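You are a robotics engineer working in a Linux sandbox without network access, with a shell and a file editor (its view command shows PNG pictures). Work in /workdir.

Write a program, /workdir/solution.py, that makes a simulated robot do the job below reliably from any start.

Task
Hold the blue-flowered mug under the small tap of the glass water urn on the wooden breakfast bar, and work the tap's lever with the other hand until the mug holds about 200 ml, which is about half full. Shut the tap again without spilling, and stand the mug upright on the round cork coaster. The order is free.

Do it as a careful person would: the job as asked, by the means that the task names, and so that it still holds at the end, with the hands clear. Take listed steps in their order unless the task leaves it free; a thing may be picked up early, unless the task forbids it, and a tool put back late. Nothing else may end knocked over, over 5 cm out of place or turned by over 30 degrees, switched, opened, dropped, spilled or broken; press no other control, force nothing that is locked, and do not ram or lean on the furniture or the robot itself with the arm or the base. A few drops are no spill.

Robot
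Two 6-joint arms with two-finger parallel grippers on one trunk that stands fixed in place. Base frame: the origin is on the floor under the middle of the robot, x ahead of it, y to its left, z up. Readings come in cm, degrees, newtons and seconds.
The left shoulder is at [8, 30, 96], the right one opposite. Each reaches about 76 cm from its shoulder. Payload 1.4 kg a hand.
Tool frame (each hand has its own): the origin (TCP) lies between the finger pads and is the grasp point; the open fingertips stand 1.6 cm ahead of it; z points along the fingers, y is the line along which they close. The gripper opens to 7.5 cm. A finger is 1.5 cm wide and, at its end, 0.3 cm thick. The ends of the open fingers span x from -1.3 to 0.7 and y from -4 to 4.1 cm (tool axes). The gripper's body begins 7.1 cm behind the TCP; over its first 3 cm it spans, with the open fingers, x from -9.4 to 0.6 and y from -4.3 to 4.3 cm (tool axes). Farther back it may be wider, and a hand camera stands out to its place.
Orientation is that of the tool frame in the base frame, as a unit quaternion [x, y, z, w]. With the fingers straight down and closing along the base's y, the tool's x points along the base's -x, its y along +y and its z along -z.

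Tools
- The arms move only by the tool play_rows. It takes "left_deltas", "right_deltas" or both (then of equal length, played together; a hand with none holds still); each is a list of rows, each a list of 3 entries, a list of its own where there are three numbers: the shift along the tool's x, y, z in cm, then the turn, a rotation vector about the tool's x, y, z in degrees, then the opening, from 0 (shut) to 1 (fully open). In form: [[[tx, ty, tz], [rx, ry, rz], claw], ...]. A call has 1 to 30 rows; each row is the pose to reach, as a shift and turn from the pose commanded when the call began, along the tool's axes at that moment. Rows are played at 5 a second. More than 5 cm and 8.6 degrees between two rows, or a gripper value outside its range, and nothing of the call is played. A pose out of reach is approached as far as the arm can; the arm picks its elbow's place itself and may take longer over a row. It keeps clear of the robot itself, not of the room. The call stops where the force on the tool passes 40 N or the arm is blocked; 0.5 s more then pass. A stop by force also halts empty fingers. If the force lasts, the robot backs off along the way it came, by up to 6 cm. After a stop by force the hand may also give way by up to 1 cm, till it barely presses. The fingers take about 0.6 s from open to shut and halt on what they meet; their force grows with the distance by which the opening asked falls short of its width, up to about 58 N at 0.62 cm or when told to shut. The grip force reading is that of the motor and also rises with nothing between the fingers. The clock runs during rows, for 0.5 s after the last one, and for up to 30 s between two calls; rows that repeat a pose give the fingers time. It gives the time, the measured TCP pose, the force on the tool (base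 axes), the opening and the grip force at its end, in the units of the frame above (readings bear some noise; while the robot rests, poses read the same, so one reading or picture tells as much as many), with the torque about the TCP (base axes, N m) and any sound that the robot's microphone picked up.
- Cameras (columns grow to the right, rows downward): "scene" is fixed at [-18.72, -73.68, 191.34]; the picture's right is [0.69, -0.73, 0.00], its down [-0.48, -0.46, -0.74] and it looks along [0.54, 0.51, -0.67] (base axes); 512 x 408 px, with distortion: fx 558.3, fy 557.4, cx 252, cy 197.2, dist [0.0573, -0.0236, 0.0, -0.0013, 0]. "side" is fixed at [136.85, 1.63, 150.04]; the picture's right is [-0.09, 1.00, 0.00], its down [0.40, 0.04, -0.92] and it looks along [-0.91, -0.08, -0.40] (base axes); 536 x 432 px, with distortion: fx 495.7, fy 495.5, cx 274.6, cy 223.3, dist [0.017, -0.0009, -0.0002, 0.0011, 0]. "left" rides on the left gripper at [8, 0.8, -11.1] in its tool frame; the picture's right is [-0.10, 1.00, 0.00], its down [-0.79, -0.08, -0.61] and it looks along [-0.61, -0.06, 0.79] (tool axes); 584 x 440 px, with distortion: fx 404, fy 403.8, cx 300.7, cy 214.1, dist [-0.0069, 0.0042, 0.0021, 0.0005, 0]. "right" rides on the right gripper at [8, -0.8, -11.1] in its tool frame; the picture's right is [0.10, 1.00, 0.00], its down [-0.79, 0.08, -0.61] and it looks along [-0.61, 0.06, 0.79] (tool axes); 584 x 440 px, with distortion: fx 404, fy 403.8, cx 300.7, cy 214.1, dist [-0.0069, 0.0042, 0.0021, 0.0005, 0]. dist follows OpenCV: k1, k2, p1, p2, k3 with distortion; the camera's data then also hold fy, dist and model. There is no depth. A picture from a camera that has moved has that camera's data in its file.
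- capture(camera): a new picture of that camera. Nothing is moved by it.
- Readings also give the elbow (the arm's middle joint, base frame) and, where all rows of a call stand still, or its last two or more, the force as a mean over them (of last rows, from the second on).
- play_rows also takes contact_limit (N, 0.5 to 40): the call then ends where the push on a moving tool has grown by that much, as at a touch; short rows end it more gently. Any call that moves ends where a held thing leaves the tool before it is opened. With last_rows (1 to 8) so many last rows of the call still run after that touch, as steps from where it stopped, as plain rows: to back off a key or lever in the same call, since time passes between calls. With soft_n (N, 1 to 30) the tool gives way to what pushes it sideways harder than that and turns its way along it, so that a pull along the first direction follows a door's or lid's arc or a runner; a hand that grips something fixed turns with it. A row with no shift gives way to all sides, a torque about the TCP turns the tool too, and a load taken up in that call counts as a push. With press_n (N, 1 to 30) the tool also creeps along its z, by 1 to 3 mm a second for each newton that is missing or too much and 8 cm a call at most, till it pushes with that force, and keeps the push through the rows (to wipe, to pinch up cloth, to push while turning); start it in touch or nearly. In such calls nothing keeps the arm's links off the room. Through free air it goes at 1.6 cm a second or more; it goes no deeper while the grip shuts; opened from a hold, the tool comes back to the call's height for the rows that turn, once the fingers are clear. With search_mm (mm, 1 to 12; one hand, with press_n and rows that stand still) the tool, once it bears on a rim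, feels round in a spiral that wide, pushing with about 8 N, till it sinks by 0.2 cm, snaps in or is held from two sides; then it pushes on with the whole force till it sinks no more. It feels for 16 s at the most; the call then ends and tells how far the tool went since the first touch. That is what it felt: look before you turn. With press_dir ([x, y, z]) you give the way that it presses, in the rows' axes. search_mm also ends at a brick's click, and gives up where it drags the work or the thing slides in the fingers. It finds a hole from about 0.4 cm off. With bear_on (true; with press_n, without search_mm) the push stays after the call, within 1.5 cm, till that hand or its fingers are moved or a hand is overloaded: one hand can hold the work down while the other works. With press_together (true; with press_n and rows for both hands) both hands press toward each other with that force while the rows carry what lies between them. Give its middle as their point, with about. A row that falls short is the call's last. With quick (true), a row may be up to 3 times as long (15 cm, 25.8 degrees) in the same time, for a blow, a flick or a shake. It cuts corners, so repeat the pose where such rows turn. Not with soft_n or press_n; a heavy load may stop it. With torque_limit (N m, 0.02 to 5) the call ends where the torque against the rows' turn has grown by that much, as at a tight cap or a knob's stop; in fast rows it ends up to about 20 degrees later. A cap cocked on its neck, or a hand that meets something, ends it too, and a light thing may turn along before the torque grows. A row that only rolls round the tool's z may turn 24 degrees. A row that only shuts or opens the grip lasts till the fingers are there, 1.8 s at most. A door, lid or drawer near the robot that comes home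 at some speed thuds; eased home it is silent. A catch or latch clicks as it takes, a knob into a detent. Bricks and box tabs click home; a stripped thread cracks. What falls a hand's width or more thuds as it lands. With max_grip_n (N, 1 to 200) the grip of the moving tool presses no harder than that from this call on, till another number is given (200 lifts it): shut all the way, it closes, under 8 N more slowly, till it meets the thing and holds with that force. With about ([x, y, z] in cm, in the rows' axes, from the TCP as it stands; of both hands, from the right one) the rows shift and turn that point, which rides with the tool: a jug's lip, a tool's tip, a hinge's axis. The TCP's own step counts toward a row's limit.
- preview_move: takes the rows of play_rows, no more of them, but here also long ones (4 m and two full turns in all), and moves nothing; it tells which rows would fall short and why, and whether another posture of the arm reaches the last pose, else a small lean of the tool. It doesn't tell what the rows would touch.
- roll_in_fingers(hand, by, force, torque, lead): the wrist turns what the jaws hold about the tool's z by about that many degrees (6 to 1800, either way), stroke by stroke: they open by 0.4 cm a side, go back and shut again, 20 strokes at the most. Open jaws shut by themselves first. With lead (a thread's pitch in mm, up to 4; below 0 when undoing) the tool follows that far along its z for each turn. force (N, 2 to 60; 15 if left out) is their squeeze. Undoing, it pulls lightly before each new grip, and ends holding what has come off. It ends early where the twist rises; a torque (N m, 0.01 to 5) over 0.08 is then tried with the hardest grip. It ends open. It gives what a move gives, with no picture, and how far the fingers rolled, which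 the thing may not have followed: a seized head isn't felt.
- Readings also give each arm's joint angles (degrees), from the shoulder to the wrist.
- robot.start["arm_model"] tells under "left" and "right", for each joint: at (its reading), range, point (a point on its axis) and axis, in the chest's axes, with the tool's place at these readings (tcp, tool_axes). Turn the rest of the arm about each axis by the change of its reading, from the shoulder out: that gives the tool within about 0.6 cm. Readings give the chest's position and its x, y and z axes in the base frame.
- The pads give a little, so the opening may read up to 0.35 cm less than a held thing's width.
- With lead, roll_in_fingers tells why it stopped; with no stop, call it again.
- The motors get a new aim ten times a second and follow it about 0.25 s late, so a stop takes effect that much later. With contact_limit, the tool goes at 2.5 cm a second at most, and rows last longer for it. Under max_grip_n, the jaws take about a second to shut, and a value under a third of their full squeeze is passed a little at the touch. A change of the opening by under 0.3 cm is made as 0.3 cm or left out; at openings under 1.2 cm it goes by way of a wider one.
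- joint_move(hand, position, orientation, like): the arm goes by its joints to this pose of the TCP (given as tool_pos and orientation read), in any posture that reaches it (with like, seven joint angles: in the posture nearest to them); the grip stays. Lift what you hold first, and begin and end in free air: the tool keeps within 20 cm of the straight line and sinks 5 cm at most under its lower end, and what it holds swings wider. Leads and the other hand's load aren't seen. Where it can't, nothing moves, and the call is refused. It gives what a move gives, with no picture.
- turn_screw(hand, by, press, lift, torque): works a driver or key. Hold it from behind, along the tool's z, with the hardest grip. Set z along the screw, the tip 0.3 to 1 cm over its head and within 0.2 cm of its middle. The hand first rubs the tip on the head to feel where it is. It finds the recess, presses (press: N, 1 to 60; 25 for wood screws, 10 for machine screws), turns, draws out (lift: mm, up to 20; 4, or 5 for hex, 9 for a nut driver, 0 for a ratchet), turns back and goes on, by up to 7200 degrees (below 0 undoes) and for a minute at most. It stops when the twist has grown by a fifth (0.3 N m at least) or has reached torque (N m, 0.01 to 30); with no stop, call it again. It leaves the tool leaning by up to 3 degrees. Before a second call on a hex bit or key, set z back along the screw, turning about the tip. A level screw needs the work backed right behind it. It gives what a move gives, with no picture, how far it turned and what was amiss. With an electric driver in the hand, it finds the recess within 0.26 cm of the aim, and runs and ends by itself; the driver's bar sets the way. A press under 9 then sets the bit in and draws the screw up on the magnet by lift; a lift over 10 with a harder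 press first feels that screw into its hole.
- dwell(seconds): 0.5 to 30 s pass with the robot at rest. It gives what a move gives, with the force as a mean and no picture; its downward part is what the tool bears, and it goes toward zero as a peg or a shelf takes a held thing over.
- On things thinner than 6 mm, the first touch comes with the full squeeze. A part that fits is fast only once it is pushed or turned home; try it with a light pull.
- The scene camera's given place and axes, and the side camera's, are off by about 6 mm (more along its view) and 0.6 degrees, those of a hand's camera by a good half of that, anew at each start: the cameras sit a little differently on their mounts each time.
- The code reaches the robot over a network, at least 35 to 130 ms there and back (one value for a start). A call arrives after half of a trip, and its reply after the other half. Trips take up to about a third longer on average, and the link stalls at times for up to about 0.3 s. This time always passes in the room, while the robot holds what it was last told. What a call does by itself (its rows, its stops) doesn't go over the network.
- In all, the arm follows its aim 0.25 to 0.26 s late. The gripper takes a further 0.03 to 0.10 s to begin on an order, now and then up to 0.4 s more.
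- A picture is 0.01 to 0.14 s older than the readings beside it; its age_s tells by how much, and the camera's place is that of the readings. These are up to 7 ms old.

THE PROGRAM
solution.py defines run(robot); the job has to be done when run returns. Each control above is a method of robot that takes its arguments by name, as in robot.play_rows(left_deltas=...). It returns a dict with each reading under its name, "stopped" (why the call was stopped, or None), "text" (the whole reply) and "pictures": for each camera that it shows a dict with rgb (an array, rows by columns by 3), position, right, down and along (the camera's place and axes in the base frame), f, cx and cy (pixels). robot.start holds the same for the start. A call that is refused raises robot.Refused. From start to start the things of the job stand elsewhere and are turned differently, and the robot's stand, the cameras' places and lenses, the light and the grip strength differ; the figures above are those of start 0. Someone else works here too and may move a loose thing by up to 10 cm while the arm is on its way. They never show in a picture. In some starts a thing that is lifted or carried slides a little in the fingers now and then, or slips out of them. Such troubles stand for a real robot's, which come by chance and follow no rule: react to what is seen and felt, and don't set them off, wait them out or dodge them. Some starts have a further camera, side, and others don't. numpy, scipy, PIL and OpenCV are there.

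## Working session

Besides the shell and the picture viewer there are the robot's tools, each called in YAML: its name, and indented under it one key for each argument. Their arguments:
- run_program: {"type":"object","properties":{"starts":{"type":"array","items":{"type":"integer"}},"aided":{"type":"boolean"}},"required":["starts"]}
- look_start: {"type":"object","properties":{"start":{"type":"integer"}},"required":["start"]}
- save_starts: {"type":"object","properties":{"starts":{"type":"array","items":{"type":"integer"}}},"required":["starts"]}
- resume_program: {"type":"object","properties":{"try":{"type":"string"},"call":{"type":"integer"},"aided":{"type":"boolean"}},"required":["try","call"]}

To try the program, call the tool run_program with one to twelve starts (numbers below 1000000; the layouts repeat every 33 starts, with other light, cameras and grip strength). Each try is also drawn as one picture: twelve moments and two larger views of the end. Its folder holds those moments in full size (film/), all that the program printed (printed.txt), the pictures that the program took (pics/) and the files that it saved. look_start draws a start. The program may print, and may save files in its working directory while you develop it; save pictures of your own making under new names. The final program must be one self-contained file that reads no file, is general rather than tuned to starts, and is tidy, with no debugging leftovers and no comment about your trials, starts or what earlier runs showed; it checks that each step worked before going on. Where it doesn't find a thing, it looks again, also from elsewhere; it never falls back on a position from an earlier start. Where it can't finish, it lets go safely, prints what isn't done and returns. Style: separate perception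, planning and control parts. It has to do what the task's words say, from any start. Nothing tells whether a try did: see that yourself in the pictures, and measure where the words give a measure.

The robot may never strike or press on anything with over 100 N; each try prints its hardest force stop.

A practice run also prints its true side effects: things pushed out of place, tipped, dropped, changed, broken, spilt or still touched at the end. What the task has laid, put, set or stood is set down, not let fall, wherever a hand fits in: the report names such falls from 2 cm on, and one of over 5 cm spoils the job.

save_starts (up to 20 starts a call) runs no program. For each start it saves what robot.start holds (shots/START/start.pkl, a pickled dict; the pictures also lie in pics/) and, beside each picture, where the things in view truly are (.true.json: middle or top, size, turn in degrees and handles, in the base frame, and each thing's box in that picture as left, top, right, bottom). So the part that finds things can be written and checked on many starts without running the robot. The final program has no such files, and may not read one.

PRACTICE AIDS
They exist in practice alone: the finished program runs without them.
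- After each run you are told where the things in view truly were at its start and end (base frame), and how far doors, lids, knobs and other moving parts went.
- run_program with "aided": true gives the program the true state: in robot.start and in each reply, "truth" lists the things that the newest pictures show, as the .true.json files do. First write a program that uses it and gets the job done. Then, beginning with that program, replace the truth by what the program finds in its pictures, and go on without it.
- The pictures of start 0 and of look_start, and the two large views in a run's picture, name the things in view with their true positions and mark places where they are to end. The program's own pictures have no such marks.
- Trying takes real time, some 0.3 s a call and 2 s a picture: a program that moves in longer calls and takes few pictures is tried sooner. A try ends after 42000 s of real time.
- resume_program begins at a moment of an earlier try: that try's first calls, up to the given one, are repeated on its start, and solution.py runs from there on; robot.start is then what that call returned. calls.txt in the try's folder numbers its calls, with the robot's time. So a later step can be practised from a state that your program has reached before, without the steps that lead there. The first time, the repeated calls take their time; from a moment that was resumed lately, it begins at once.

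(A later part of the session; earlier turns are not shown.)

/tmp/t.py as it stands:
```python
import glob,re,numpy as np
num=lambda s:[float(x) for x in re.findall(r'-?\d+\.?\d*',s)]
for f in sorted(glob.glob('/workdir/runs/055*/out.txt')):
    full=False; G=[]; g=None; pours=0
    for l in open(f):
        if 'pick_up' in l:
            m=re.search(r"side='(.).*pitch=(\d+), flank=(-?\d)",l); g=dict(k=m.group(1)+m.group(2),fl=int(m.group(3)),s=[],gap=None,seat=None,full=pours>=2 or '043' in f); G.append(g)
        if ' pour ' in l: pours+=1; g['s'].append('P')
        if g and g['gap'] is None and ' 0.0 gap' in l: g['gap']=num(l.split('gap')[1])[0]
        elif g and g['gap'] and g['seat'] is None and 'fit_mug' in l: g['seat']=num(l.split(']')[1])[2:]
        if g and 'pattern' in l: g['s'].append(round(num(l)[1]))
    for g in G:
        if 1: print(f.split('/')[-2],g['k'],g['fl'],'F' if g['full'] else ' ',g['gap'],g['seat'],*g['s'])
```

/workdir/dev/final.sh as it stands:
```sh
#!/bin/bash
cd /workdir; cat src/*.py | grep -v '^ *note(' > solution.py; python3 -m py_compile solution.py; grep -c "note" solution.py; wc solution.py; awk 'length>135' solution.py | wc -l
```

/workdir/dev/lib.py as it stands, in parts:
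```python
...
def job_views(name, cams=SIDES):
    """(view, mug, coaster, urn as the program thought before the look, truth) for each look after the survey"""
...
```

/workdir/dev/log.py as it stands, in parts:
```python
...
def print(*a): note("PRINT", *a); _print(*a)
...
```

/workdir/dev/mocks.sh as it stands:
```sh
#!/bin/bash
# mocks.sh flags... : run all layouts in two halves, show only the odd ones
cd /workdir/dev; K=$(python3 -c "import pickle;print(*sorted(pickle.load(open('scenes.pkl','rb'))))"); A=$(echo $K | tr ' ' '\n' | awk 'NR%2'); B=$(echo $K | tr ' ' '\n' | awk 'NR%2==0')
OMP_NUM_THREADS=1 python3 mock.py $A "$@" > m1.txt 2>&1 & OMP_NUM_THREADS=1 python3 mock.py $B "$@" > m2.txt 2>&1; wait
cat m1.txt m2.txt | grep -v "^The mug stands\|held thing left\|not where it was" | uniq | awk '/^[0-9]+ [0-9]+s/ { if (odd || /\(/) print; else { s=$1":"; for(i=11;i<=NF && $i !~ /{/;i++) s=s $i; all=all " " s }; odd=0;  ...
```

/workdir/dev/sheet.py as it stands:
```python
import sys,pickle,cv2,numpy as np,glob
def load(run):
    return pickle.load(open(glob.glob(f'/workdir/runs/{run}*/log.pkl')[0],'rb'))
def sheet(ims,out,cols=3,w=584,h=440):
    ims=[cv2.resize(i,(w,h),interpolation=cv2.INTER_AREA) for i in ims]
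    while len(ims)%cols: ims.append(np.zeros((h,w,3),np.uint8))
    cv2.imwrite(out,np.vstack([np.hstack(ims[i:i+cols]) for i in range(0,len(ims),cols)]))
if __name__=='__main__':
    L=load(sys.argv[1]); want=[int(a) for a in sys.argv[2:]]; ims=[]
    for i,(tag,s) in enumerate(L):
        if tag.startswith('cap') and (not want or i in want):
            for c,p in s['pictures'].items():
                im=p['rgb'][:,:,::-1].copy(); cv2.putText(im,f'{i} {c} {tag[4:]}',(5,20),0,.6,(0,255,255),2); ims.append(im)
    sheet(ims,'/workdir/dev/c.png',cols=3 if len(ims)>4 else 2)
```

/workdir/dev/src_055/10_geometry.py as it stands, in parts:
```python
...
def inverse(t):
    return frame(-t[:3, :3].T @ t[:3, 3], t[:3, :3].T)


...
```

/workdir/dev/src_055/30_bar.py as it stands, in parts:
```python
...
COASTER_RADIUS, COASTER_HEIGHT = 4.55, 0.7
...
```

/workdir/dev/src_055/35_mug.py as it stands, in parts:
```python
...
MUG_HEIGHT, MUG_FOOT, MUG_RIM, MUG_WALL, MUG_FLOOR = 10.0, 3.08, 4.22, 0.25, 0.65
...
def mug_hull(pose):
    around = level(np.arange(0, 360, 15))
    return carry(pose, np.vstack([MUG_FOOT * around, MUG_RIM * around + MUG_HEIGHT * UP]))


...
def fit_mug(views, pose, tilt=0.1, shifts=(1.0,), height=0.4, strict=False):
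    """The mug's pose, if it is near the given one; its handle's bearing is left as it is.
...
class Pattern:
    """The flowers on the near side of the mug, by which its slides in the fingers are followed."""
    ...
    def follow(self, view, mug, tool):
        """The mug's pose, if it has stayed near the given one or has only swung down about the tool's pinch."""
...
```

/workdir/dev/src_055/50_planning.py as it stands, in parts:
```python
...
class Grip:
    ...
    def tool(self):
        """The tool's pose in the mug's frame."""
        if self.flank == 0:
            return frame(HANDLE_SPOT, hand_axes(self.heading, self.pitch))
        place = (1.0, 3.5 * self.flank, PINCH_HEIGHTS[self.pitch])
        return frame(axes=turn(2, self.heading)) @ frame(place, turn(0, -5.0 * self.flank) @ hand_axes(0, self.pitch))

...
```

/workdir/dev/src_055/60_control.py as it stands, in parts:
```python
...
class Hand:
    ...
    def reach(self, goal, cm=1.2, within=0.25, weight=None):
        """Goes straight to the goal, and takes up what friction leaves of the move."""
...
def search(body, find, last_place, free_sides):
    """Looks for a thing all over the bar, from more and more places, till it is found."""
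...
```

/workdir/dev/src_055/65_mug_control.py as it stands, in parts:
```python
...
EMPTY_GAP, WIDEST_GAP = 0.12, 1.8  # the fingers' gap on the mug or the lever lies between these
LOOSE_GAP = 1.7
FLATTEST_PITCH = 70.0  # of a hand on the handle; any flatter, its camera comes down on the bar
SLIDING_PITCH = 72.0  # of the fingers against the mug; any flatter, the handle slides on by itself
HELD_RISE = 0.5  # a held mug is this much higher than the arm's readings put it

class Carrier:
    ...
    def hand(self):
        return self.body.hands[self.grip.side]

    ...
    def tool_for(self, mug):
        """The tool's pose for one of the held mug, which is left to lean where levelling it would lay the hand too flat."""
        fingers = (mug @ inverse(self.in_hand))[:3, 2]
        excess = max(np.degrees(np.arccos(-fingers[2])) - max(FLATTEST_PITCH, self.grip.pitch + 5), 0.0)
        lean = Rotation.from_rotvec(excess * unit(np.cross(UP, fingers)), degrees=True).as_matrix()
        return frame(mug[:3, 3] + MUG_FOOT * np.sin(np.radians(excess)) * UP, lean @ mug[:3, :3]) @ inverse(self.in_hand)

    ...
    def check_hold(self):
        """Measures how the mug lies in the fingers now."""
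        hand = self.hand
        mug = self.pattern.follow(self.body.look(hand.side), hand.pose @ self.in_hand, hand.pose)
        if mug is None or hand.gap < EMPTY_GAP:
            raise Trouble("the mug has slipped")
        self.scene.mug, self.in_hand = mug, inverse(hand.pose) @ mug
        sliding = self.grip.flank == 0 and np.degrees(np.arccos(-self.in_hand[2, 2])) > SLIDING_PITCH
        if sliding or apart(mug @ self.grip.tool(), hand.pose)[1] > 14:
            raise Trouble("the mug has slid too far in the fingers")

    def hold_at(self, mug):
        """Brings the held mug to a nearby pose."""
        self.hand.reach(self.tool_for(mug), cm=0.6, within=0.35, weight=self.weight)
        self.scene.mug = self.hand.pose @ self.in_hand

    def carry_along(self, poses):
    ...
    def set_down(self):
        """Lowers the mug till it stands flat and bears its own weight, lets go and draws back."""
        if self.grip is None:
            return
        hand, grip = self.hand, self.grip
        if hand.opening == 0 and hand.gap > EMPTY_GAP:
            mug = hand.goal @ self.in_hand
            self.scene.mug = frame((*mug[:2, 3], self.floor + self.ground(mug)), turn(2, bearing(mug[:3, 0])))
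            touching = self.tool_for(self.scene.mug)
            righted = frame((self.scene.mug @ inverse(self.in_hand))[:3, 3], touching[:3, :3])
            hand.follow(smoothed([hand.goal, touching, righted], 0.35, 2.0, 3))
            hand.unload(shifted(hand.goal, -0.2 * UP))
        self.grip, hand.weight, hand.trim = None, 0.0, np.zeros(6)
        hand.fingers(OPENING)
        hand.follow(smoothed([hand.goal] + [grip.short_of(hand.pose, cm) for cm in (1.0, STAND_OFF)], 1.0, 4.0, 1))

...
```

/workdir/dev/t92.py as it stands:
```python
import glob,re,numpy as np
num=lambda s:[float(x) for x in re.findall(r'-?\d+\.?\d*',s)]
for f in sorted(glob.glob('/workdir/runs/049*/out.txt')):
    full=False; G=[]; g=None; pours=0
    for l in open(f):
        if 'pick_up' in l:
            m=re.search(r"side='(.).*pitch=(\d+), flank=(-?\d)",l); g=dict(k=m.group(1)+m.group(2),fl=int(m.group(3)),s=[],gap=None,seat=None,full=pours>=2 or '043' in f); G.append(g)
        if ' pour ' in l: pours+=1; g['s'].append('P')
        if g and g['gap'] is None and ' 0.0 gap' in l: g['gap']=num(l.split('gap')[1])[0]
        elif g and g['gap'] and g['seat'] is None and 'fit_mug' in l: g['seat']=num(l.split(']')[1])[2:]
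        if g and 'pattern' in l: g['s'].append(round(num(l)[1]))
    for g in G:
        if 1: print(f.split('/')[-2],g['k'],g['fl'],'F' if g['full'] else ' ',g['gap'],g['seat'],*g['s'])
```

```bash
cd /workdir && cp dev/solution_051.py solution.py; sed 's/049/055/' dev/t92.py > /tmp/t.py; python3 /tmp/t.py; grep -B22 "not seen under" runs/055_start305/out.txt | cut -c1-200; cat dev/tally.py | head -30
```

```text
055_start305 r50 1   1.09 [0.01, 0.08, -0.11] -5 0 0
055_start305 r60 0   0.82 [0.02, 0.02, -0.0] -1 -1
055_start305 r60 0   None None
055_start305 r60 0   0.8 [-0.11, -0.18, 0.0] 0 0 0 P 0 0 P 0 10
055_start305 r60 0 F 0.82 [-0.27, -0.18, -0.02] 0 0 0 3 3 1
055_start305 l60 0 F 0.82 [0.03, 0.27, 0.0] 5 0 0 0 0 0
055_start315 r50 -1   None None
055_start315 r50 -1   1.04 [0.2, -0.31, -0.09] 0 1
055_start315 r50 -1   1.1 [0.11, -0.1, -0.04] -4 -3 -2
055_start315 l55 0   0.8 [-0.14, 0.23, -0.04] 0 0
055_start315 l55 0   0.8 [-0.14, -0.01, -0.0] 0 2
055_start315 r60 0   0.8 [-0.21, -0.06, -0.07] 0 0 -1 0 P 0 0 P 0 0 0 1 0
055_start315 l55 0 F 0.8 [-0.18, 0.02, -0.03] 0 2 0 0 0 0 0 0
055_start318 r50 -1   1.19 [-0.01, 0.02, -0.14] 0 -1 0 0
055_start318 l55 0   0.79 [-0.12, -0.01, 0.02] 0 0 0
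055_start318 r60 0   0.79 [-0.13, -0.02, -0.08] 0 0 0 0 P 0 0 P 0 0 0 0 0 0
055_start318 l55 0 F 0.82 [-0.19, 0.01, -0.02] 0 0 0 0 0
055_start326 r50 1   0.97 [-0.09, 0.15, -0.14] 0 0
055_start326 r55 0   0.81 [-0.15, 0.07, -0.05] 0 0 0 2
055_start326 l60 0   0.81 [-0.11, -0.01, -0.03] 0 3 0 0 P 0 0 P 0 0 0 0 4 0 0 0
055_start334 r55 0   0.81 [-0.03, -0.01, 0.05] 0 0 0
055_start334 l60 0   None None
055_start334 l60 0   0.81 [-0.12, -0.04, 0.03] 0
055_start334 l60 0   0.81 [-0.18, 0.1, 0.03] 0 0 0 P 0 0 P 0 0 0 0 0 0 0
055_start358 r55 0   0.81 [-0.11, 0.04, -0.05] 21
055_start358 r55 0   0.81 [-0.09, 0.03, -0.03] 0
055_start358 r55 0   0.81 [-0.13, -0.02, -0.1] 0 0
055_start358 l60 0   0.81 [-0.23, -0.29, 0.02] 0
055_start358 l60 0   0.79 [-0.07, 0.01, 0.02] 0 0 0 0 P 0 0 P 0 0 0 0 0 -1 0 0
055_start365 r50 -1   1.03 [-0.11, -0.14, -0.06] -5 0 0
055_start365 l60 0   0.79 [-0.13, 0.05, 0.02] 0
055_start365 l60 0   0.79 [-0.16, 0.02, -0.01] 0
055_start365 l60 0   0.79 [-0.04, 0.25, -0.01] 0 0 0 P 0 0 P 0 0 0 0 0 0 0
055_start404 r50 1   1.17 [0.08, -0.09, -0.08] -6 -1 0 0
055_start404 r60 0   0.81 [0.01, 0.0, -0.05] 0 0 0 0 P 0 1 P 0 1 0 0 0
055_start404 l60 0 F 0.82 [0.05, 0.08, 0.01] 1 0 0 0 0
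055_start409 l65 0   None None
055_start409 r74 -1   0.84 [-0.06, -0.0, -0.0] 0 0 0
055_start409 r50 -1   None None
055_start409 l65 0   0.81 [-0.07, -0.08, 0.08] 0 4 0 P 0 0 P 0 8
055_start409 l65 0 F 0.81 [0.15, -0.02, 0.01] 4 2 13
055_start409 l65 0 F 0.81 [0.24, -0.1, 0.08] 6 2
055_start409 l65 0 F 0.81 [0.03, 0.02, -0.05] 5 0 1 -1 1 0 0 0
055_start415 r50 1   1.07 [-0.08, 0.13, -0.09] -1 0 0
055_start415 r60 0   0.79 [-0.02, 0.16, -0.03] 0 0 0 P 0 0 P 0 -1 P 0 0 0 0 4 3
055_start415 l55 0 F 0.81 [-0.11, 0.01, 0.0] 2 0
055_start415 l55 0 F 0.81 [-0.09, -0.01, -0.02] 0 0 0 0
055_start417 r50 1   None None
055_start417 r50 -1   1.17 [0.12, -0.15, -0.08] -1 0 -8
055_start417 l55 0   0.81 [-0.14, -0.03, -0.0] 0 0 0
055_start417 r60 0   0.78 [0.11, -0.24, -0.01] 0 0
055_start417 r60 0   0.81 [0.02, 0.15, 0.08] -1 40
055_start417 r60 0   0.81 [0.14, 0.27, -0.03]
055_start417 r60 0   0.78 [-0.09, 0.03, -0.05] 0 4 4 0 P 0 0 P 0 0 6
055_start417 r55 0 F 0.81 [-0.11, 0.02, -0.03] 3 0 2
055_start417 l55 0 F 0.81 [0.18, 0.27, 0.05] 0 -1 1 0 1
055_start423 r50 -1   1.12 [-0.04, -0.09, -0.11] -5 -2 0
055_start423 r60 0   0.79 [-0.2, -0.0, -0.03] 0 0 0 0 P 0 0 P 0 0 3 0 0
055_start423 l55 0 F 0.81 [-0.25, -0.26, -0.03] 0 0 0 4 2 1
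   pattern [ 0.83  9.79  0.33  0.11 -0.01  0.05] 0.94 823
  #142 [243.6] check_hold [60.05 -8.44 95.42] yaw -125 tilt 10.1 floor 94.91 in hand [ 1.27  0.03 -1.3 ] [  1.36 -10.8   -1.24]
  #143 [245.1] reach right err [0.08 0.03 0.04] 0.2 trim [-0.21  0.17 -0.34  0.13  0.   -0.1 ]
  #145 [250.0] look left TRUE mug [59.79 -8.12 96.1 ] yaw -123.0 tilt 16 lever -0.0
   fit_urn ['left'] [-0.18  0.13 -0.4   0.16] 0.54 104
   fit_mug ['left'] [ 0.19 -0.65  0.02 -0.49 -0.83] 0.29 78 1.0 45.0
  #148 [258.6] look left TRUE mug [59.66 -8.1  96.2 ] yaw -122.0 tilt 17 lever -0.0
   fit_urn ['left'] [ 0.42 -0.25 -0.22 -0.26] 0.56 113
   fit_mug ['left'] [ 0.45 -0.6  -0.63 -1.91  0.5 ] 0.26 76 1.0 45.0
  #150 [260.0] look left TRUE mug [59.66 -8.1  96.2 ] yaw -122.0 tilt 17 lever -0.0
   fit_urn ['left'] [ 0.22  0.09 -0.62 -0.15] 0.61 105
   fit_mug ['left'] [-1.12 -1.11  1.14 -1.38 -0.07] 0.45 71 0.95 41.0
  #155 [265.9] reach right err [0.41 0.17 1.15] 3.1 trim [-0.37  1.97  1.32  2.5  -2.44 -1.07]
  #156 [265.9] look left TRUE mug [60.22 -6.24 96.6 ] yaw -124.0 tilt 24 lever -0.0
   fit_urn ['left'] [ 0.08 -0.    0.01  0.  ] 0.6 104
   fit_mug ['left'] [ 0.07  0.06 -0.98 -0.68 -0.67] 0.27 83 1.0 48.0
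  #159 [274.1] look left TRUE mug [60.19 -6.22 96.5 ] yaw -123.0 tilt 24 lever -0.0
   fit_urn ['left'] [-0.05  0.21  0.33  0.55] 0.64 87
   fit_mug ['left'] [ 0.18 -1.17 -0.72  0.14 -0.58] 0.24 67 0.96 33.0
  #162 [282.5] look left TRUE mug [60.19 -6.22 96.5 ] yaw -123.0 tilt 24 lever -0.0
   fit_urn ['left'] [0.01 0.16 0.29 0.33] 0.53 97
   fit_mug ['left'] [ 0.45 -0.47 -1.15 -2.69 -0.03] 0.23 84 0.85 46.0
PRINT Could not fill the mug this time, as the mug is not seen under the tap.
"""tally.py: paste-free offsets from a saved reply (dev/reply.txt)"""
import re,numpy as np,sys
for l in sys.stdin:
    if l.startswith('start'): k=l.split(':')[0]
    if 'at the end (base' in l:
        m=re.search(r'mug middle \[(.*?)\], turned (\S+)',l); c=re.search(r'coaster middle \[(.*?)\]',l)
        p=np.array(eval(m.group(1))); a=np.radians(float(m.group(2))); d=p[:2]-2*np.array([np.cos(a),np.sin(a)])-np.array(eval(c.group(1)))[:2]
        print(k,d.round(2),np.linalg.norm(d).round(2),p[2])
```

```bash
cd /workdir && for s in 409 417 358; do echo == $s; grep -E "pick_up|PRINT|check_hold|pattern|SOUND" runs/055_start$s/out.txt | grep -B4 "slid too" | cut -c1-190; done
```

```text
== 409
  #117 [198.9] check_hold [61.91  2.07 96.78] yaw 110 tilt 0.4 floor 95.37 in hand [ 0.55 -0.18 -0.69] [-0.07 -4.81 -0.47]
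   pattern [-0.06 -0.05 -0.11  0.    0.01 -0.01] 0.98 900
  #126 [215.9] check_hold [61.89  2.08 96.75] yaw 110 tilt 0.4 floor 95.37 in hand [ 0.56 -0.19 -0.69] [ 0.01 -4.76 -0.37]
   pattern [ 1.26  8.39 -0.33  0.   -0.01  0.04] 0.95 900
PRINT Could not fill the mug this time, as the mug has slid too far in the fingers.
--
  #159 [280.1] check_hold [60.76  4.02 96.4 ] yaw 111 tilt 3.8 floor 95.27 in hand [ 0.85  0.06 -0.67] [-0.38 -4.    1.03]
   pattern [ 0.22  2.21  0.02  0.02 -0.01 -0.  ] 0.98 905
  #161 [282.5] check_hold [60.84  1.6  96.99] yaw 109 tilt 1.7 floor 95.27 in hand [ 1.17  0.1  -0.93] [-0.33 -6.21  0.82]
   pattern [ 0.29 12.59 -0.85  0.15  0.01  0.01] 0.95 905
PRINT Could not fill the mug this time, as the mug has slid too far in the fingers.
#180 [318.4] pick_up Grip(side='left', pitch=65, flank=0, heading=180.0)
   pattern [ 0.66  6.19 -0.06  0.08 -0.01  0.07] 0.98 880
  #195 [335.7] check_hold [60.01  5.69 95.91] yaw 104 tilt 6.8 floor 95.28 in hand [ 0.99 -0.01 -0.71] [ 0.06 -5.89 -1.08]
   pattern [-0.18  2.42 -0.25  0.02  0.01  0.  ] 0.97 880
PRINT Could not fill the mug this time, as the mug has slid too far in the fingers.
== 417
#113 [193.8] pick_up Grip(side='right', pitch=60, flank=0, heading=180.0)
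   pattern [ 0.05 -1.12  0.05 -0.02 -0.   -0.03] 1.0 841
  #126 [208.7] check_hold [64.56 -8.4  96.15] yaw -121 tilt 0.7 floor 94.88 in hand [-0.16  0.3   0.06] [ 0.11  1.33 -0.27]
   pattern [-0.01 40.08  2.65  0.18  0.    0.19] 0.9 841
PRINT Could not fill the mug this time, as the mug has slid too far in the fingers.
--
  #215 [368.3] check_hold [66.23 -9.5  96.58] yaw -126 tilt 0.2 floor 94.91 in hand [ 1.03 -0.02 -1.14] [ 0.23 -8.01  0.8 ]
   pattern [-0.08  0.02  0.01  0.    0.01 -0.02] 0.99 836
  #224 [390.1] check_hold [66.31 -9.4  97.49] yaw -125 tilt 0.7 floor 94.91 in hand [ 1.05 -0.04 -1.13] [ 0.2  -8.03  0.87]
   pattern [-0.2   6.46 -0.51  0.06 -0.01  0.  ] 0.96 836
PRINT Could not stand it on the coaster this time, as the mug has slid too far in the fingers.
== 358
#25 [42.5] pick_up Grip(side='right', pitch=55, flank=0, heading=180.0)
   pattern [ 1.24 21.33  0.18  0.02 -0.02  0.17] 0.9 817
PRINT Could not fill the mug this time, as the mug has slid too far in the fingers.
```

```bash
cd /workdir && grep -A22 -m1 " 0.0 gap" runs/055_start358/out.txt | grep -v fit_mug | cut -c1-170; echo; grep -B6 -A10 "pattern \[-0.01 40" runs/055_start417/out.txt | cut -c1-170; echo; grep -A12 "not seen under" runs/055_start305/out.txt | cut -c1-170;  grep -B8 "not seen under" runs/055_start305/out.txt >/dev/null; grep -E "^  #1(2[0-9]|3[0-9]|4[0-2]) " runs/055_start305/out.txt | cut -c1-170; for s in 315 305; do echo == $s;  grep -B5 "has slipped" runs/055_start$s/out.txt | cut -c1-170; done
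```

```text
  #34 [55.0] fingers right 0.0 gap 0.81 F [-2.9, 0.4, -0.2] off [ 0.07 -0.05  0.11]
  #35 [55.0] look right TRUE mug [ 65.39 -20.47  95.  ] yaw 175.0 tilt 0 lever 0.0
  #36 [57.0] reach right err [ 0.33 -0.02 -0.02] 0.6 trim [0. 0. 0. 0. 0. 0.]
  #37 [57.0] look right TRUE mug [ 64.79 -20.47  95.  ] yaw 175.0 tilt 1 lever 0.0
   pattern [ 1.24 21.33  0.18  0.02 -0.02  0.17] 0.9 817
PRINT Could not fill the mug this time, as the mug has slid too far in the fingers.
#37 [57.0] set_down
  #40 [63.7] fingers right 4.4 gap 4.39 F [2.0, -0.9, 0.9] off [0.03 0.17 0.43]
#42 [69.6] find_mug_again
  #44 [74.5] look left TRUE mug [ 63.39 -20.47  95.  ] yaw 175.0 tilt 0 lever 0.0
  #47 [83.8] look right TRUE mug [ 63.39 -20.47  95.  ] yaw 175.0 tilt 0 lever 0.0
  #49 [88.2] look scene TRUE mug [ 63.39 -20.47  95.  ] yaw 175.0 tilt 0 lever 0.0
  #50 [88.2] look side TRUE mug [ 63.39 -20.47  95.  ] yaw 175.0 tilt 0 lever 0.0
   find_mug 4.33
   handle 174.0 0.66 -0.41
   station (0.5920762720250982, Station(grip=Grip(side='left', pitch=60, flank=0, heading=180.0), yaw=-85.0, pitch=80, angle=35))
   legs 412 [('r', 55, 0, 180, [51.0, -4.0], 159), ('l', 60, 0, 180, [51.0, -4.0], 99)]

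  #125 [208.7] reach right err [-0.19 -0.17 -0.31] 0.7 trim [-0.2  -0.2  -0.71  0.81  0.2  -0.41]
  #126 [208.7] look right TRUE mug [65.79 -7.82 96.4 ] yaw -123.0 tilt 1 lever 0.0
   pattern [ 0.05 -1.12  0.05 -0.02 -0.   -0.03] 1.0 841
  #126 [208.7] check_hold [64.56 -8.4  96.15] yaw -121 tilt 0.7 floor 94.88 in hand [-0.16  0.3   0.06] [ 0.11  1.33 -0.27]
#126 [208.7] carry_along
  #128 [210.6] look right TRUE mug [65.92 -8.94 95.2 ] yaw -124.0 tilt 2 lever 0.0
   pattern [-0.01 40.08  2.65  0.18  0.    0.19] 0.9 841
PRINT Could not fill the mug this time, as the mug has slid too far in the fingers.
#128 [210.6] set_down
  #131 [220.4] fingers right 4.4 gap 4.34 F [0.8, -0.3, 2.5] off [0.08 0.29 0.98]
#133 [226.1] find_mug_again
  #135 [230.3] look left TRUE mug [ 63.39 -12.42  95.  ] yaw -123.0 tilt 0 lever 0.0
  #138 [238.9] look right TRUE mug [ 63.39 -12.42  95.  ] yaw -123.0 tilt 0 lever 0.0
  #140 [243.4] look scene TRUE mug [ 63.39 -12.42  95.  ] yaw -123.0 tilt 0
  #141 [243.4] look side TRUE mug [ 63.39 -12.42  95.  ] yaw -123.0 tilt 0
   find_mug 4.8
   fit_mug 4 [-0.   -0.    0.39  0.15 -0.11] 0.61 349 1.0 192.0

PRINT Could not fill the mug this time, as the mug is not seen under the tap.
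#162 [282.5] set_down
  #165 [288.0] fingers right 4.4 gap 4.4 F [1.1, 0.0, 2.0] off [-0.02  0.48  1.74]
#168 [299.2] find_mug_again
  #170 [303.9] look left TRUE mug [59.99 -7.92 95.  ] yaw -123.0 tilt 0 lever -0.0
  #173 [313.4] look right TRUE mug [59.99 -7.92 95.  ] yaw -123.0 tilt 0 lever -0.0
  #175 [318.1] look scene TRUE mug [59.99 -7.92 95.  ] yaw -123.0 tilt 0
  #176 [318.1] look side TRUE mug [59.99 -7.92 95.  ] yaw -123.0 tilt 0
   find_mug 3.53
   fit_mug 4 [-0.01 -0.    0.46  0.35  0.23] 0.56 256 1.0 144.0
   fit_mug ['left'] [-0.    0.   -1.09  0.73  0.48] 0.84 88 1.0 48.0
   fit_mug ['right'] [-0.   -0.    0.32  0.31  0.22] 0.78 83 1.0 48.0
   fit_mug ['scene'] [-0.    0.    0.07 -0.35  0.12] 0.98 88 1.0 48.0
  #121 [203.7] swing 20.6 -> -1.1 got -0.1 T [-0.46, -0.34, 0.24] F [-12.1, 7.1, -1.2]
  #122 [204.7] swing -0.1 -> -2.3 got -1.0 T [-0.25, -0.04, 0.34] F [-11.2, 5.5, -0.1]
  #123 [205.7] swing -1.0 -> -3.5 got -2.0 T [-0.41, -0.32, 0.63] F [-9.6, 3.5, -0.1]
  #124 [206.8] fingers left 3.0 gap 2.98 F [-6.7, 2.7, -2.8] off [ 0.21  0.08 -0.1 ]
  #126 [208.6] look right TRUE mug [60.56 -6.8  96.7 ] yaw -122.0 tilt 0 lever -0.0
  #126 [208.6] check_hold [60.57 -7.38 96.44] yaw -124 tilt 0.6 floor 94.91 in hand [-0.09 -0.14 -0.04] [ 1.16 -0.9  -0.2 ]
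  #128 [214.2] look left TRUE mug [60.56 -6.8  96.7 ] yaw -122.0 tilt 0 lever -0.0
  #128 [214.2] inspect (0, 112.99403677406605) expected 99 dose 320 urn [61.04 -8.18 95.41] yaw 135 tilt 0.0
  #130 [219.8] look left TRUE mug [60.56 -6.8  96.7 ] yaw -122.0 tilt 1 lever -0.0
  #131 [221.2] reach left err [ 0.07 -0.15 -0.08] 0.6 trim [0. 0. 0. 0. 0. 0.]
  #132 [222.9] reach left err [-0.05 -0.18 -0.04] 0.8 trim [0. 0. 0. 0. 0. 0.]
  #133 [224.1] fingers left 0.0 gap 0.77 F [-2.2, 1.4, -1.0] off [ 0.07 -0.05 -0.02]
  #134 [224.1] look right TRUE mug [60.56 -6.8  96.6 ] yaw -122.0 tilt 1 lever 0.6
  #134 [224.1] check_hold [60.56 -7.36 96.37] yaw -124 tilt 0.7 floor 94.91 in hand [-0.09 -0.1  -0.06] [ 1.2  -1.01 -0.45]
  #135 [225.6] swing 0.0 -> 20.0 got 19.8 T [-0.08, 0.24, -0.26] F [-3.4, 5.5, -0.6]
  #139 [240.7] swing 20.0 -> -1.7 got -0.6 T [-0.39, -0.3, 0.52] F [-8.5, 3.1, -0.3]
  #140 [241.8] fingers left 3.0 gap 2.98 F [-5.0, 2.8, -2.6] off [ 0.19  0.07 -0.01]
  #142 [243.6] look right TRUE mug [60.59 -7.12 95.9 ] yaw -123.0 tilt 12 lever -0.0
  #142 [243.6] check_hold [60.05 -8.44 95.42] yaw -125 tilt 10.1 floor 94.91 in hand [ 1.27  0.03 -1.3 ] [  1.36 -10.8   -1.24]
== 315
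   pattern [ 0.14 -0.18 -0.1   0.03  0.    0.  ] 0.99 771
  #48 [83.5] check_hold [ 58.89 -29.56  96.45] yaw -2 tilt 0.5 floor 95.00 in hand [ 0.11 -0.4  -0.21] [-0.92 -0.52  0.06]
#48 [83.5] carry_along
  #50 [87.0] look right TRUE mug [ 58.23 -28.42  95.4 ] yaw 21.0 tilt 6 lever 0.0
   pattern [ 0.33  0.72  0.25  0.06 -0.01 -0.02] 0.04 771
PRINT Could not fill the mug this time, as the mug has slipped.
--
   pattern [ 0.3  -0.29 -0.01 -0.   -0.01 -0.02] 0.99 793
  #102 [170.9] check_hold [ 49.52 -17.19  97.43] yaw 101 tilt 0.8 floor 95.45 in hand [-0.22  0.36  0.03] [ 0.12  0.12 -0.28]
#102 [170.9] carry_along
  #104 [174.4] look left TRUE mug [ 50.16 -17.16  95.1 ] yaw 133.0 tilt 2 lever 0.0
   pattern [-0.28  0.43  0.1  -0.    0.01 -0.03] 0.11 793
PRINT Could not fill the mug this time, as the mug has slipped.
== 305
   pattern [-0.25 -0.58 -0.01 -0.01  0.01 -0.01] 0.99 817
  #60 [90.6] check_hold [ 49.91 -22.47  96.72] yaw -122 tilt 0.3 floor 95.03 in hand [-0.08  0.32  0.34] [0.38 0.69 0.03]
#60 [90.6] carry_along
  #62 [94.9] look right TRUE mug [ 50.94 -10.31  95.3 ] yaw -136.0 tilt 4 lever 0.0
   pattern [-1.52 -0.69 -0.51  0.05  0.04 -0.03] 0.21 817
PRINT Could not fill the mug this time, as the mug has slipped.
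```

```bash
cd /workdir && cat > dev/t98.py <<'E'
exec(open('/workdir/dev/lib.py').read())
import re
_load=load
def load(r):
    L=_load(r)
    if r[:3] in('052','053','054'): L[0]=_load('049_start269')[0]
    return L
N=[]
def note(*a):
    if 'pattern' in a[0]: N.append(a)
for run in sum((runs(p) for p in sys.argv[1:]),[]):
    txt=open(f'/workdir/runs/{run}/out.txt').read().split('\n'); J=None
    seqs=[]; last_look=None; want=False; g=None
    for l in txt:
        if ' pick_up ' in l: g=re.search(r"side='(.).*pitch=(\d+), flank=(-?\d)",l).groups(); want='wait'
        if want=='wait' and ' 0.0 gap' in l: want='look'
        m=re.match(r'\s+#(\d+) .* look (left|right)',l)
        if m:
            last_look=int(m.group(1))
            if want=='look': seqs.append([g,False,last_look]); want=False
        if l.startswith('   pattern'):
            seqs[-1].append(last_look); n=[float(x) for x in re.findall(r'-?\d+\.?\d*',l)]
            if abs(n[1])>6 or n[6]<.55: seqs[-1][1]=True
    for g,odd,i0,*rest in seqs:
        if not odd: continue
        J=J or {v.i:(v,m,c,T) for v,m,c,u,T in job_views(run)}
        v,m,c,T=J[i0]; m2=fit_mug([v],m,tilt=2.0 if g[2]!='0' else .1,shifts=(0.4,),height=0.15); m2=m if m2 is None else m2
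        ground=lambda M: COASTER_HEIGHT*(np.linalg.norm((M[:3,3]-c)[:2])<COASTER_RADIUS+MUG_FOOT)
        floor=m[2,3]-ground(m); P=Pattern(v,m2); ih=inverse(v.tool)@m2
        for i in rest:
            v,_,_,T=J[i]; M=P.follow(v,v.tool@ih,v.tool)
            if M is not None:
                ih=inverse(v.tool)@M
                if abs(N[-1][1][1])>6: print(run,*g,f"#{i} step {N[-1][1][1]:.0f} ({N[-1][2]}) gap {v.gap} tilt {np.degrees(np.arccos(min(1,M[2,2]))):.0f} true {T['floral mug'].get('tilt')} lowest {M[2,3]-MUG_FOOT*np.hypot(*M[2,:2])-floor:.1f} ground {ground(M)}",flush=True)
            else: print(run,*g,f"#{i} lost gap {v.gap} true {T['floral mug'].get('tilt')}")
E
(OMP_NUM_THREADS=1 python3 dev/t98.py '05[234]*' '049*' > dev/a.txt 2>&1 & OMP_NUM_THREADS=1 python3 dev/t98.py '055*' > dev/b.txt 2>&1; wait); cat dev/a.txt dev/b.txt
```

```text
052_start269 l 70 0 #70 step 9 (0.96) gap 0.83 tilt 10 true 10 lowest 0.5 ground 0.7
052_start269 l 70 0 #94 step 9 (0.94) gap 0.82 tilt 9 true 10 lowest 0.4 ground 0.7
052_start269 l 75 0 #140 step 11 (0.97) gap 0.82 tilt 11 true 12 lowest 0.5 ground 0.7
052_start269 l 75 0 #142 step 20 (0.91) gap 0.82 tilt 25 true 30 lowest 0.5 ground 0.7
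052_start269 l 75 0 #164 step 12 (0.94) gap 0.82 tilt 12 true 17 lowest 0.7 ground 0.7
052_start269 l 75 0 #182 step 10 (0.96) gap 0.83 tilt 10 true 11 lowest 0.4 ground 0.7
052_start269 l 75 0 #206 step 13 (0.91) gap 0.82 tilt 13 true 16 lowest 0.8 ground 0.7
052_start269 l 75 0 #208 step 17 (0.9) gap 0.82 tilt 23 true 29 lowest 0.6 ground 0.7
053_start269 l 75 0 #22 step 7 (0.96) gap 0.83 tilt 8 true 9 lowest 0.5 ground 0.7
053_start269 l 75 0 #24 step 32 (0.93) gap 0.82 tilt 31 true 35 lowest 0.4 ground 0.7
054_start269 l 75 0 #26 step 13 (0.94) gap 0.82 tilt 12 true 14 lowest 0.3 ground 0.7
054_start269 l 75 0 #44 step 9 (0.95) gap 0.82 tilt 10 true 12 lowest 0.6 ground 0.7
054_start269 l 75 0 #46 step 21 (0.89) gap 0.82 tilt 24 true 28 lowest 0.4 ground 0.7
054_start269 l 75 0 #67 step 12 (0.94) gap 0.82 tilt 11 true 13 lowest 0.5 ground 0.7
054_start269 l 75 0 #69 step 15 (0.9) gap 0.82 tilt 20 true 25 lowest 0.5 ground 0.7
054_start269 l 70 0 #104 step 13 (0.93) gap 0.83 tilt 12 true 12 lowest 0.8 ground 0.7
054_start269 l 70 0 #106 step 22 (0.94) gap 0.82 tilt 28 true 30 lowest 0.4 ground 0.7
054_start269 l 75 0 #136 step 12 (0.78) gap 0.82 tilt 13 true 6 lowest 0.5 ground 0.7
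054_start269 l 75 0 #157 step 10 (0.95) gap 0.82 tilt 10 true 13 lowest 0.6 ground 0.7
054_start269 l 75 0 #159 step 16 (0.89) gap 0.78 tilt 19 true 26 lowest 0.6 ground 0.7
054_start269 l 75 0 #194 step 11 (0.97) gap 0.82 tilt 11 true 2 lowest 0.1 ground 0.0
054_start269 l 75 0 #196 step 21 (0.86) gap 0.82 tilt 24 true 13 lowest 0.4 ground 0.7
054_start269 l 70 0 #215 step 15 (0.88) gap 0.82 tilt 15 true 10 lowest 0.1 ground 0.0
049_start311 r 55 0 #57 lost gap 0.72 true 0
049_start313 r 50 -1 #39 lost gap 0.68 true 7
049_start313 r 50 -1 #91 lost gap 0.73 true 2
049_start315 r 65 0 #132 step 7 (0.65) gap 0.8 tilt 7 true 9 lowest 0.4 ground 0.0
049_start315 r 65 0 #154 step 6 (0.7) gap 0.82 tilt 11 true 10 lowest 0.5 ground 0.0
049_start326 r 55 0 #62 step 32 (0.85) gap 0.78 tilt 30 true 0 lowest -2.0 ground 0.0
049_start326 l 65 0 #145 step 21 (0.91) gap 0.81 tilt 24 true 27 lowest 0.4 ground 0.7
055_start305 r 60 0 #62 lost gap 0.75 true 4
055_start305 r 60 0 #142 step 9 (0.94) gap 0.82 tilt 9 true 12 lowest 0.1 ground 0.0
055_start315 r 50 -1 #50 lost gap 0.36 true 6
055_start315 l 55 0 #104 lost gap 0.76 true 2
055_start358 r 55 0 #37 step 22 (0.9) gap 0.88 tilt 21 true 1 lowest -1.9 ground 0.0
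055_start409 l 65 0 #133 step 8 (0.95) gap 0.81 tilt 8 true 10 lowest -0.2 ground 0.0
055_start409 l 65 0 #167 step 12 (0.95) gap 0.81 tilt 13 true 16 lowest -0.0 ground 0.0
055_start409 l 65 0 #195 step 6 (0.98) gap 0.81 tilt 7 true 8 lowest 0.3 ground 0.0
055_start417 r 50 -1 #53 step -7 (0.93) gap 0.91 tilt 7 true 6 lowest 1.2 ground 0.0
055_start417 r 60 0 #128 step 38 (0.89) gap 0.75 tilt 37 true 2 lowest -2.2 ground 0.0
055_start417 r 60 0 #234 step 7 (0.96) gap 0.83 tilt 7 true 8 lowest 0.5 ground 0.0
```

```bash
cd /workdir && python3 - <<'E'
p='src/65_mug_control.py'; s=open(p).read()
s=s.replace('''FLATTEST_PITCH = 70.0  # of a hand on the handle; any flatter, its camera comes down on the bar
SLIDING_PITCH = 72.0  # of the fingers against the mug; any flatter, the handle slides on by itself
''','''FLATTEST_PITCH = 70.0  # of a hand on the handle; any flatter, the handle slides on and the camera comes down on the bar
''')
s=s.replace('SLIDING_PITCH','FLATTEST_PITCH')
s=s.replace('''        if mug is None or hand.gap < EMPTY_GAP:
''','''        if mug is None or hand.gap < EMPTY_GAP or mug_hull(mug)[:, 2].min() < self.floor - 1.0:
''')
s=s.replace('''        self.hand.reach(self.tool_for(mug), cm=0.6, within=0.35, weight=self.weight)
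        self.scene.mug = self.hand.pose @ self.in_hand
''','''        self.hand.reach(self.tool_for(mug), cm=0.6, within=0.35, weight=self.weight)
        self.check_hold()
''')
s=s.replace('''        if hand.opening == 0 and hand.gap > EMPTY_GAP:
            mug = hand.goal''','''        if hand.opening == 0 and hand.gap > EMPTY_GAP:
            with suppress(Trouble):
                self.check_hold()
            mug = hand.goal''')
open(p,'w').write(s)
E
diff -r dev/src_051 src; python3 - <<'E'
import glob,re,numpy as np
v=[]
for f in glob.glob('/workdir/runs/049*/out.txt')+glob.glob('/workdir/runs/055*/out.txt'):
    for l in open(f):
        m=re.search(r'check_hold \[(.*?)\] yaw \S+ tilt (\S+) floor (\S+)',l)
        if m: v.append((float(m.group(1).split()[2])-3.08*np.sin(np.radians(float(m.group(2))))-float(m.group(3)),f[-16:-8],l[:8]))
print(len(v),sorted(v)[:6])
E
```

```text
diff -r dev/src_051/35_mug.py src/35_mug.py
128c128
<         """The mug's pose, if it has stayed near the given one in the tool's pinch."""
---
>         """The mug's pose, if it has stayed near the given one or has only swung down about the tool's pinch."""
137,138c137,147
<         x = least_squares(lambda x: np.r_[3 * (tones(x) - self.tones), x], np.zeros(6), loss="soft_l1", max_nfev=30).x
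<         alike = np.corrcoef(tones(x), self.tones)[0, 1]
---
>         def fit(swing):
>             x = np.array([0, swing, 0, 0, 0, 0]) / self.SPREAD
>             for _ in range(2):
>                 shown = view.locate(carry(placed(x), self.points))[1]
>                 x = least_squares(lambda x: np.r_[3 * (tones(x) - self.tones)[shown], x], x, loss="soft_l1", max_nfev=30).x
>             return np.corrcoef(tones(x)[shown], self.tones[shown])[0, 1] if shown.mean() > 0.4 else 0.0, x
> 
>         alike, x = fit(0.0)
>         for swung in map(fit, (15.0, 30.0) if alike < 0.75 else ()):
>             if swung[0] > max(alike + 0.15, 0.75):
>                 alike, x = swung
diff -r dev/src_051/50_planning.py src/50_planning.py
156c156,158
<         return 1.5 + (self.pitch - 50) / 5 if self.flank else abs(self.pitch - 55) / 10 + ((self.heading - 180) / 4) ** 2
---
>         if self.flank:
>             return 1.5 + (self.pitch - 50) / 5
>         return abs(self.pitch - 55) / 10 + max(self.pitch - 60, 0) / 5 + ((self.heading - 180) / 4) ** 2
159c161
< HANDLE_GRIPS = [Grip(side, pitch) for side in SIDES for pitch in (45, 55, 65)]
---
> HANDLE_GRIPS = [Grip(side, pitch) for side in SIDES for pitch in (45, 55, 60, 65)]
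diff -r dev/src_051/65_mug_control.py src/65_mug_control.py
10c10
< FLATTEST_PITCH = 70.0  # of a hand on the handle; any flatter, its camera comes down on the bar
---
> FLATTEST_PITCH = 70.0  # of a hand on the handle; any flatter, the handle slides on and the camera comes down on the bar
110c110
<         if mug is None or hand.gap < EMPTY_GAP:
---
>         if mug is None or hand.gap < EMPTY_GAP or mug_hull(mug)[:, 2].min() < self.floor - 1.0:
113c113,114
<         if apart(mug @ self.grip.tool(), hand.pose)[1] > 14:
---
>         sliding = self.grip.flank == 0 and np.degrees(np.arccos(-self.in_hand[2, 2])) > FLATTEST_PITCH
>         if sliding or apart(mug @ self.grip.tool(), hand.pose)[1] > 14:
119c120
<         self.scene.mug = self.hand.pose @ self.in_hand
---
>         self.check_hold()
132c133
<         """Lowers the mug till it bears its own weight, lets go and draws back."""
---
>         """Lowers the mug till it stands flat and bears its own weight, lets go and draws back."""
136a138,139
>             with suppress(Trouble):
>                 self.check_hold()
139c142,144
<             hand.follow(smoothed([hand.goal, self.tool_for(self.scene.mug)], 0.35, 2.0, 3))
---
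>             touching = self.tool_for(self.scene.mug)
>             righted = frame((self.scene.mug @ inverse(self.in_hand))[:3, 3], touching[:3, :3])
>             hand.follow(smoothed([hand.goal, touching, righted], 0.35, 2.0, 3))
497 [(np.float64(-0.030129516363317066), 'start305', '  #142 ['), (np.float64(0.26531577761596736), 'start409', '  #195 ['), (np.float64(0.37124049058088815), 'start305', '  #210 ['), (np.float64(0.3959935764819704), 'start315', '  #132 ['), (np.float64(0.4873363693860284), 'start305', '  #208 ['), (np.float64(0.607336369386033), 'start307', '  #40 [6')]
```

```bash
cd /workdir && bash dev/mocks.sh -u | grep -c "" ; grep -h -E "Not done|Traceback" dev/m1.txt dev/m2.txt; grep -hc "The mug stands" dev/m1.txt dev/m2.txt; bash dev/final.sh; awk 'length>128' solution.py | wc -l; python3 -m pyflakes solution.py 2>&1 | head; rm -rf dev/src_056; cp -r src dev/src_056; cp solution.py dev/solution_056.py; md5sum solution.py
```

```text
15
14
14
0
 1881 11045 91078 solution.py
0
0
python3.13: No module named pyflakes
4781d8edb2a027d777f08b01c05bf3fc  solution.py
```

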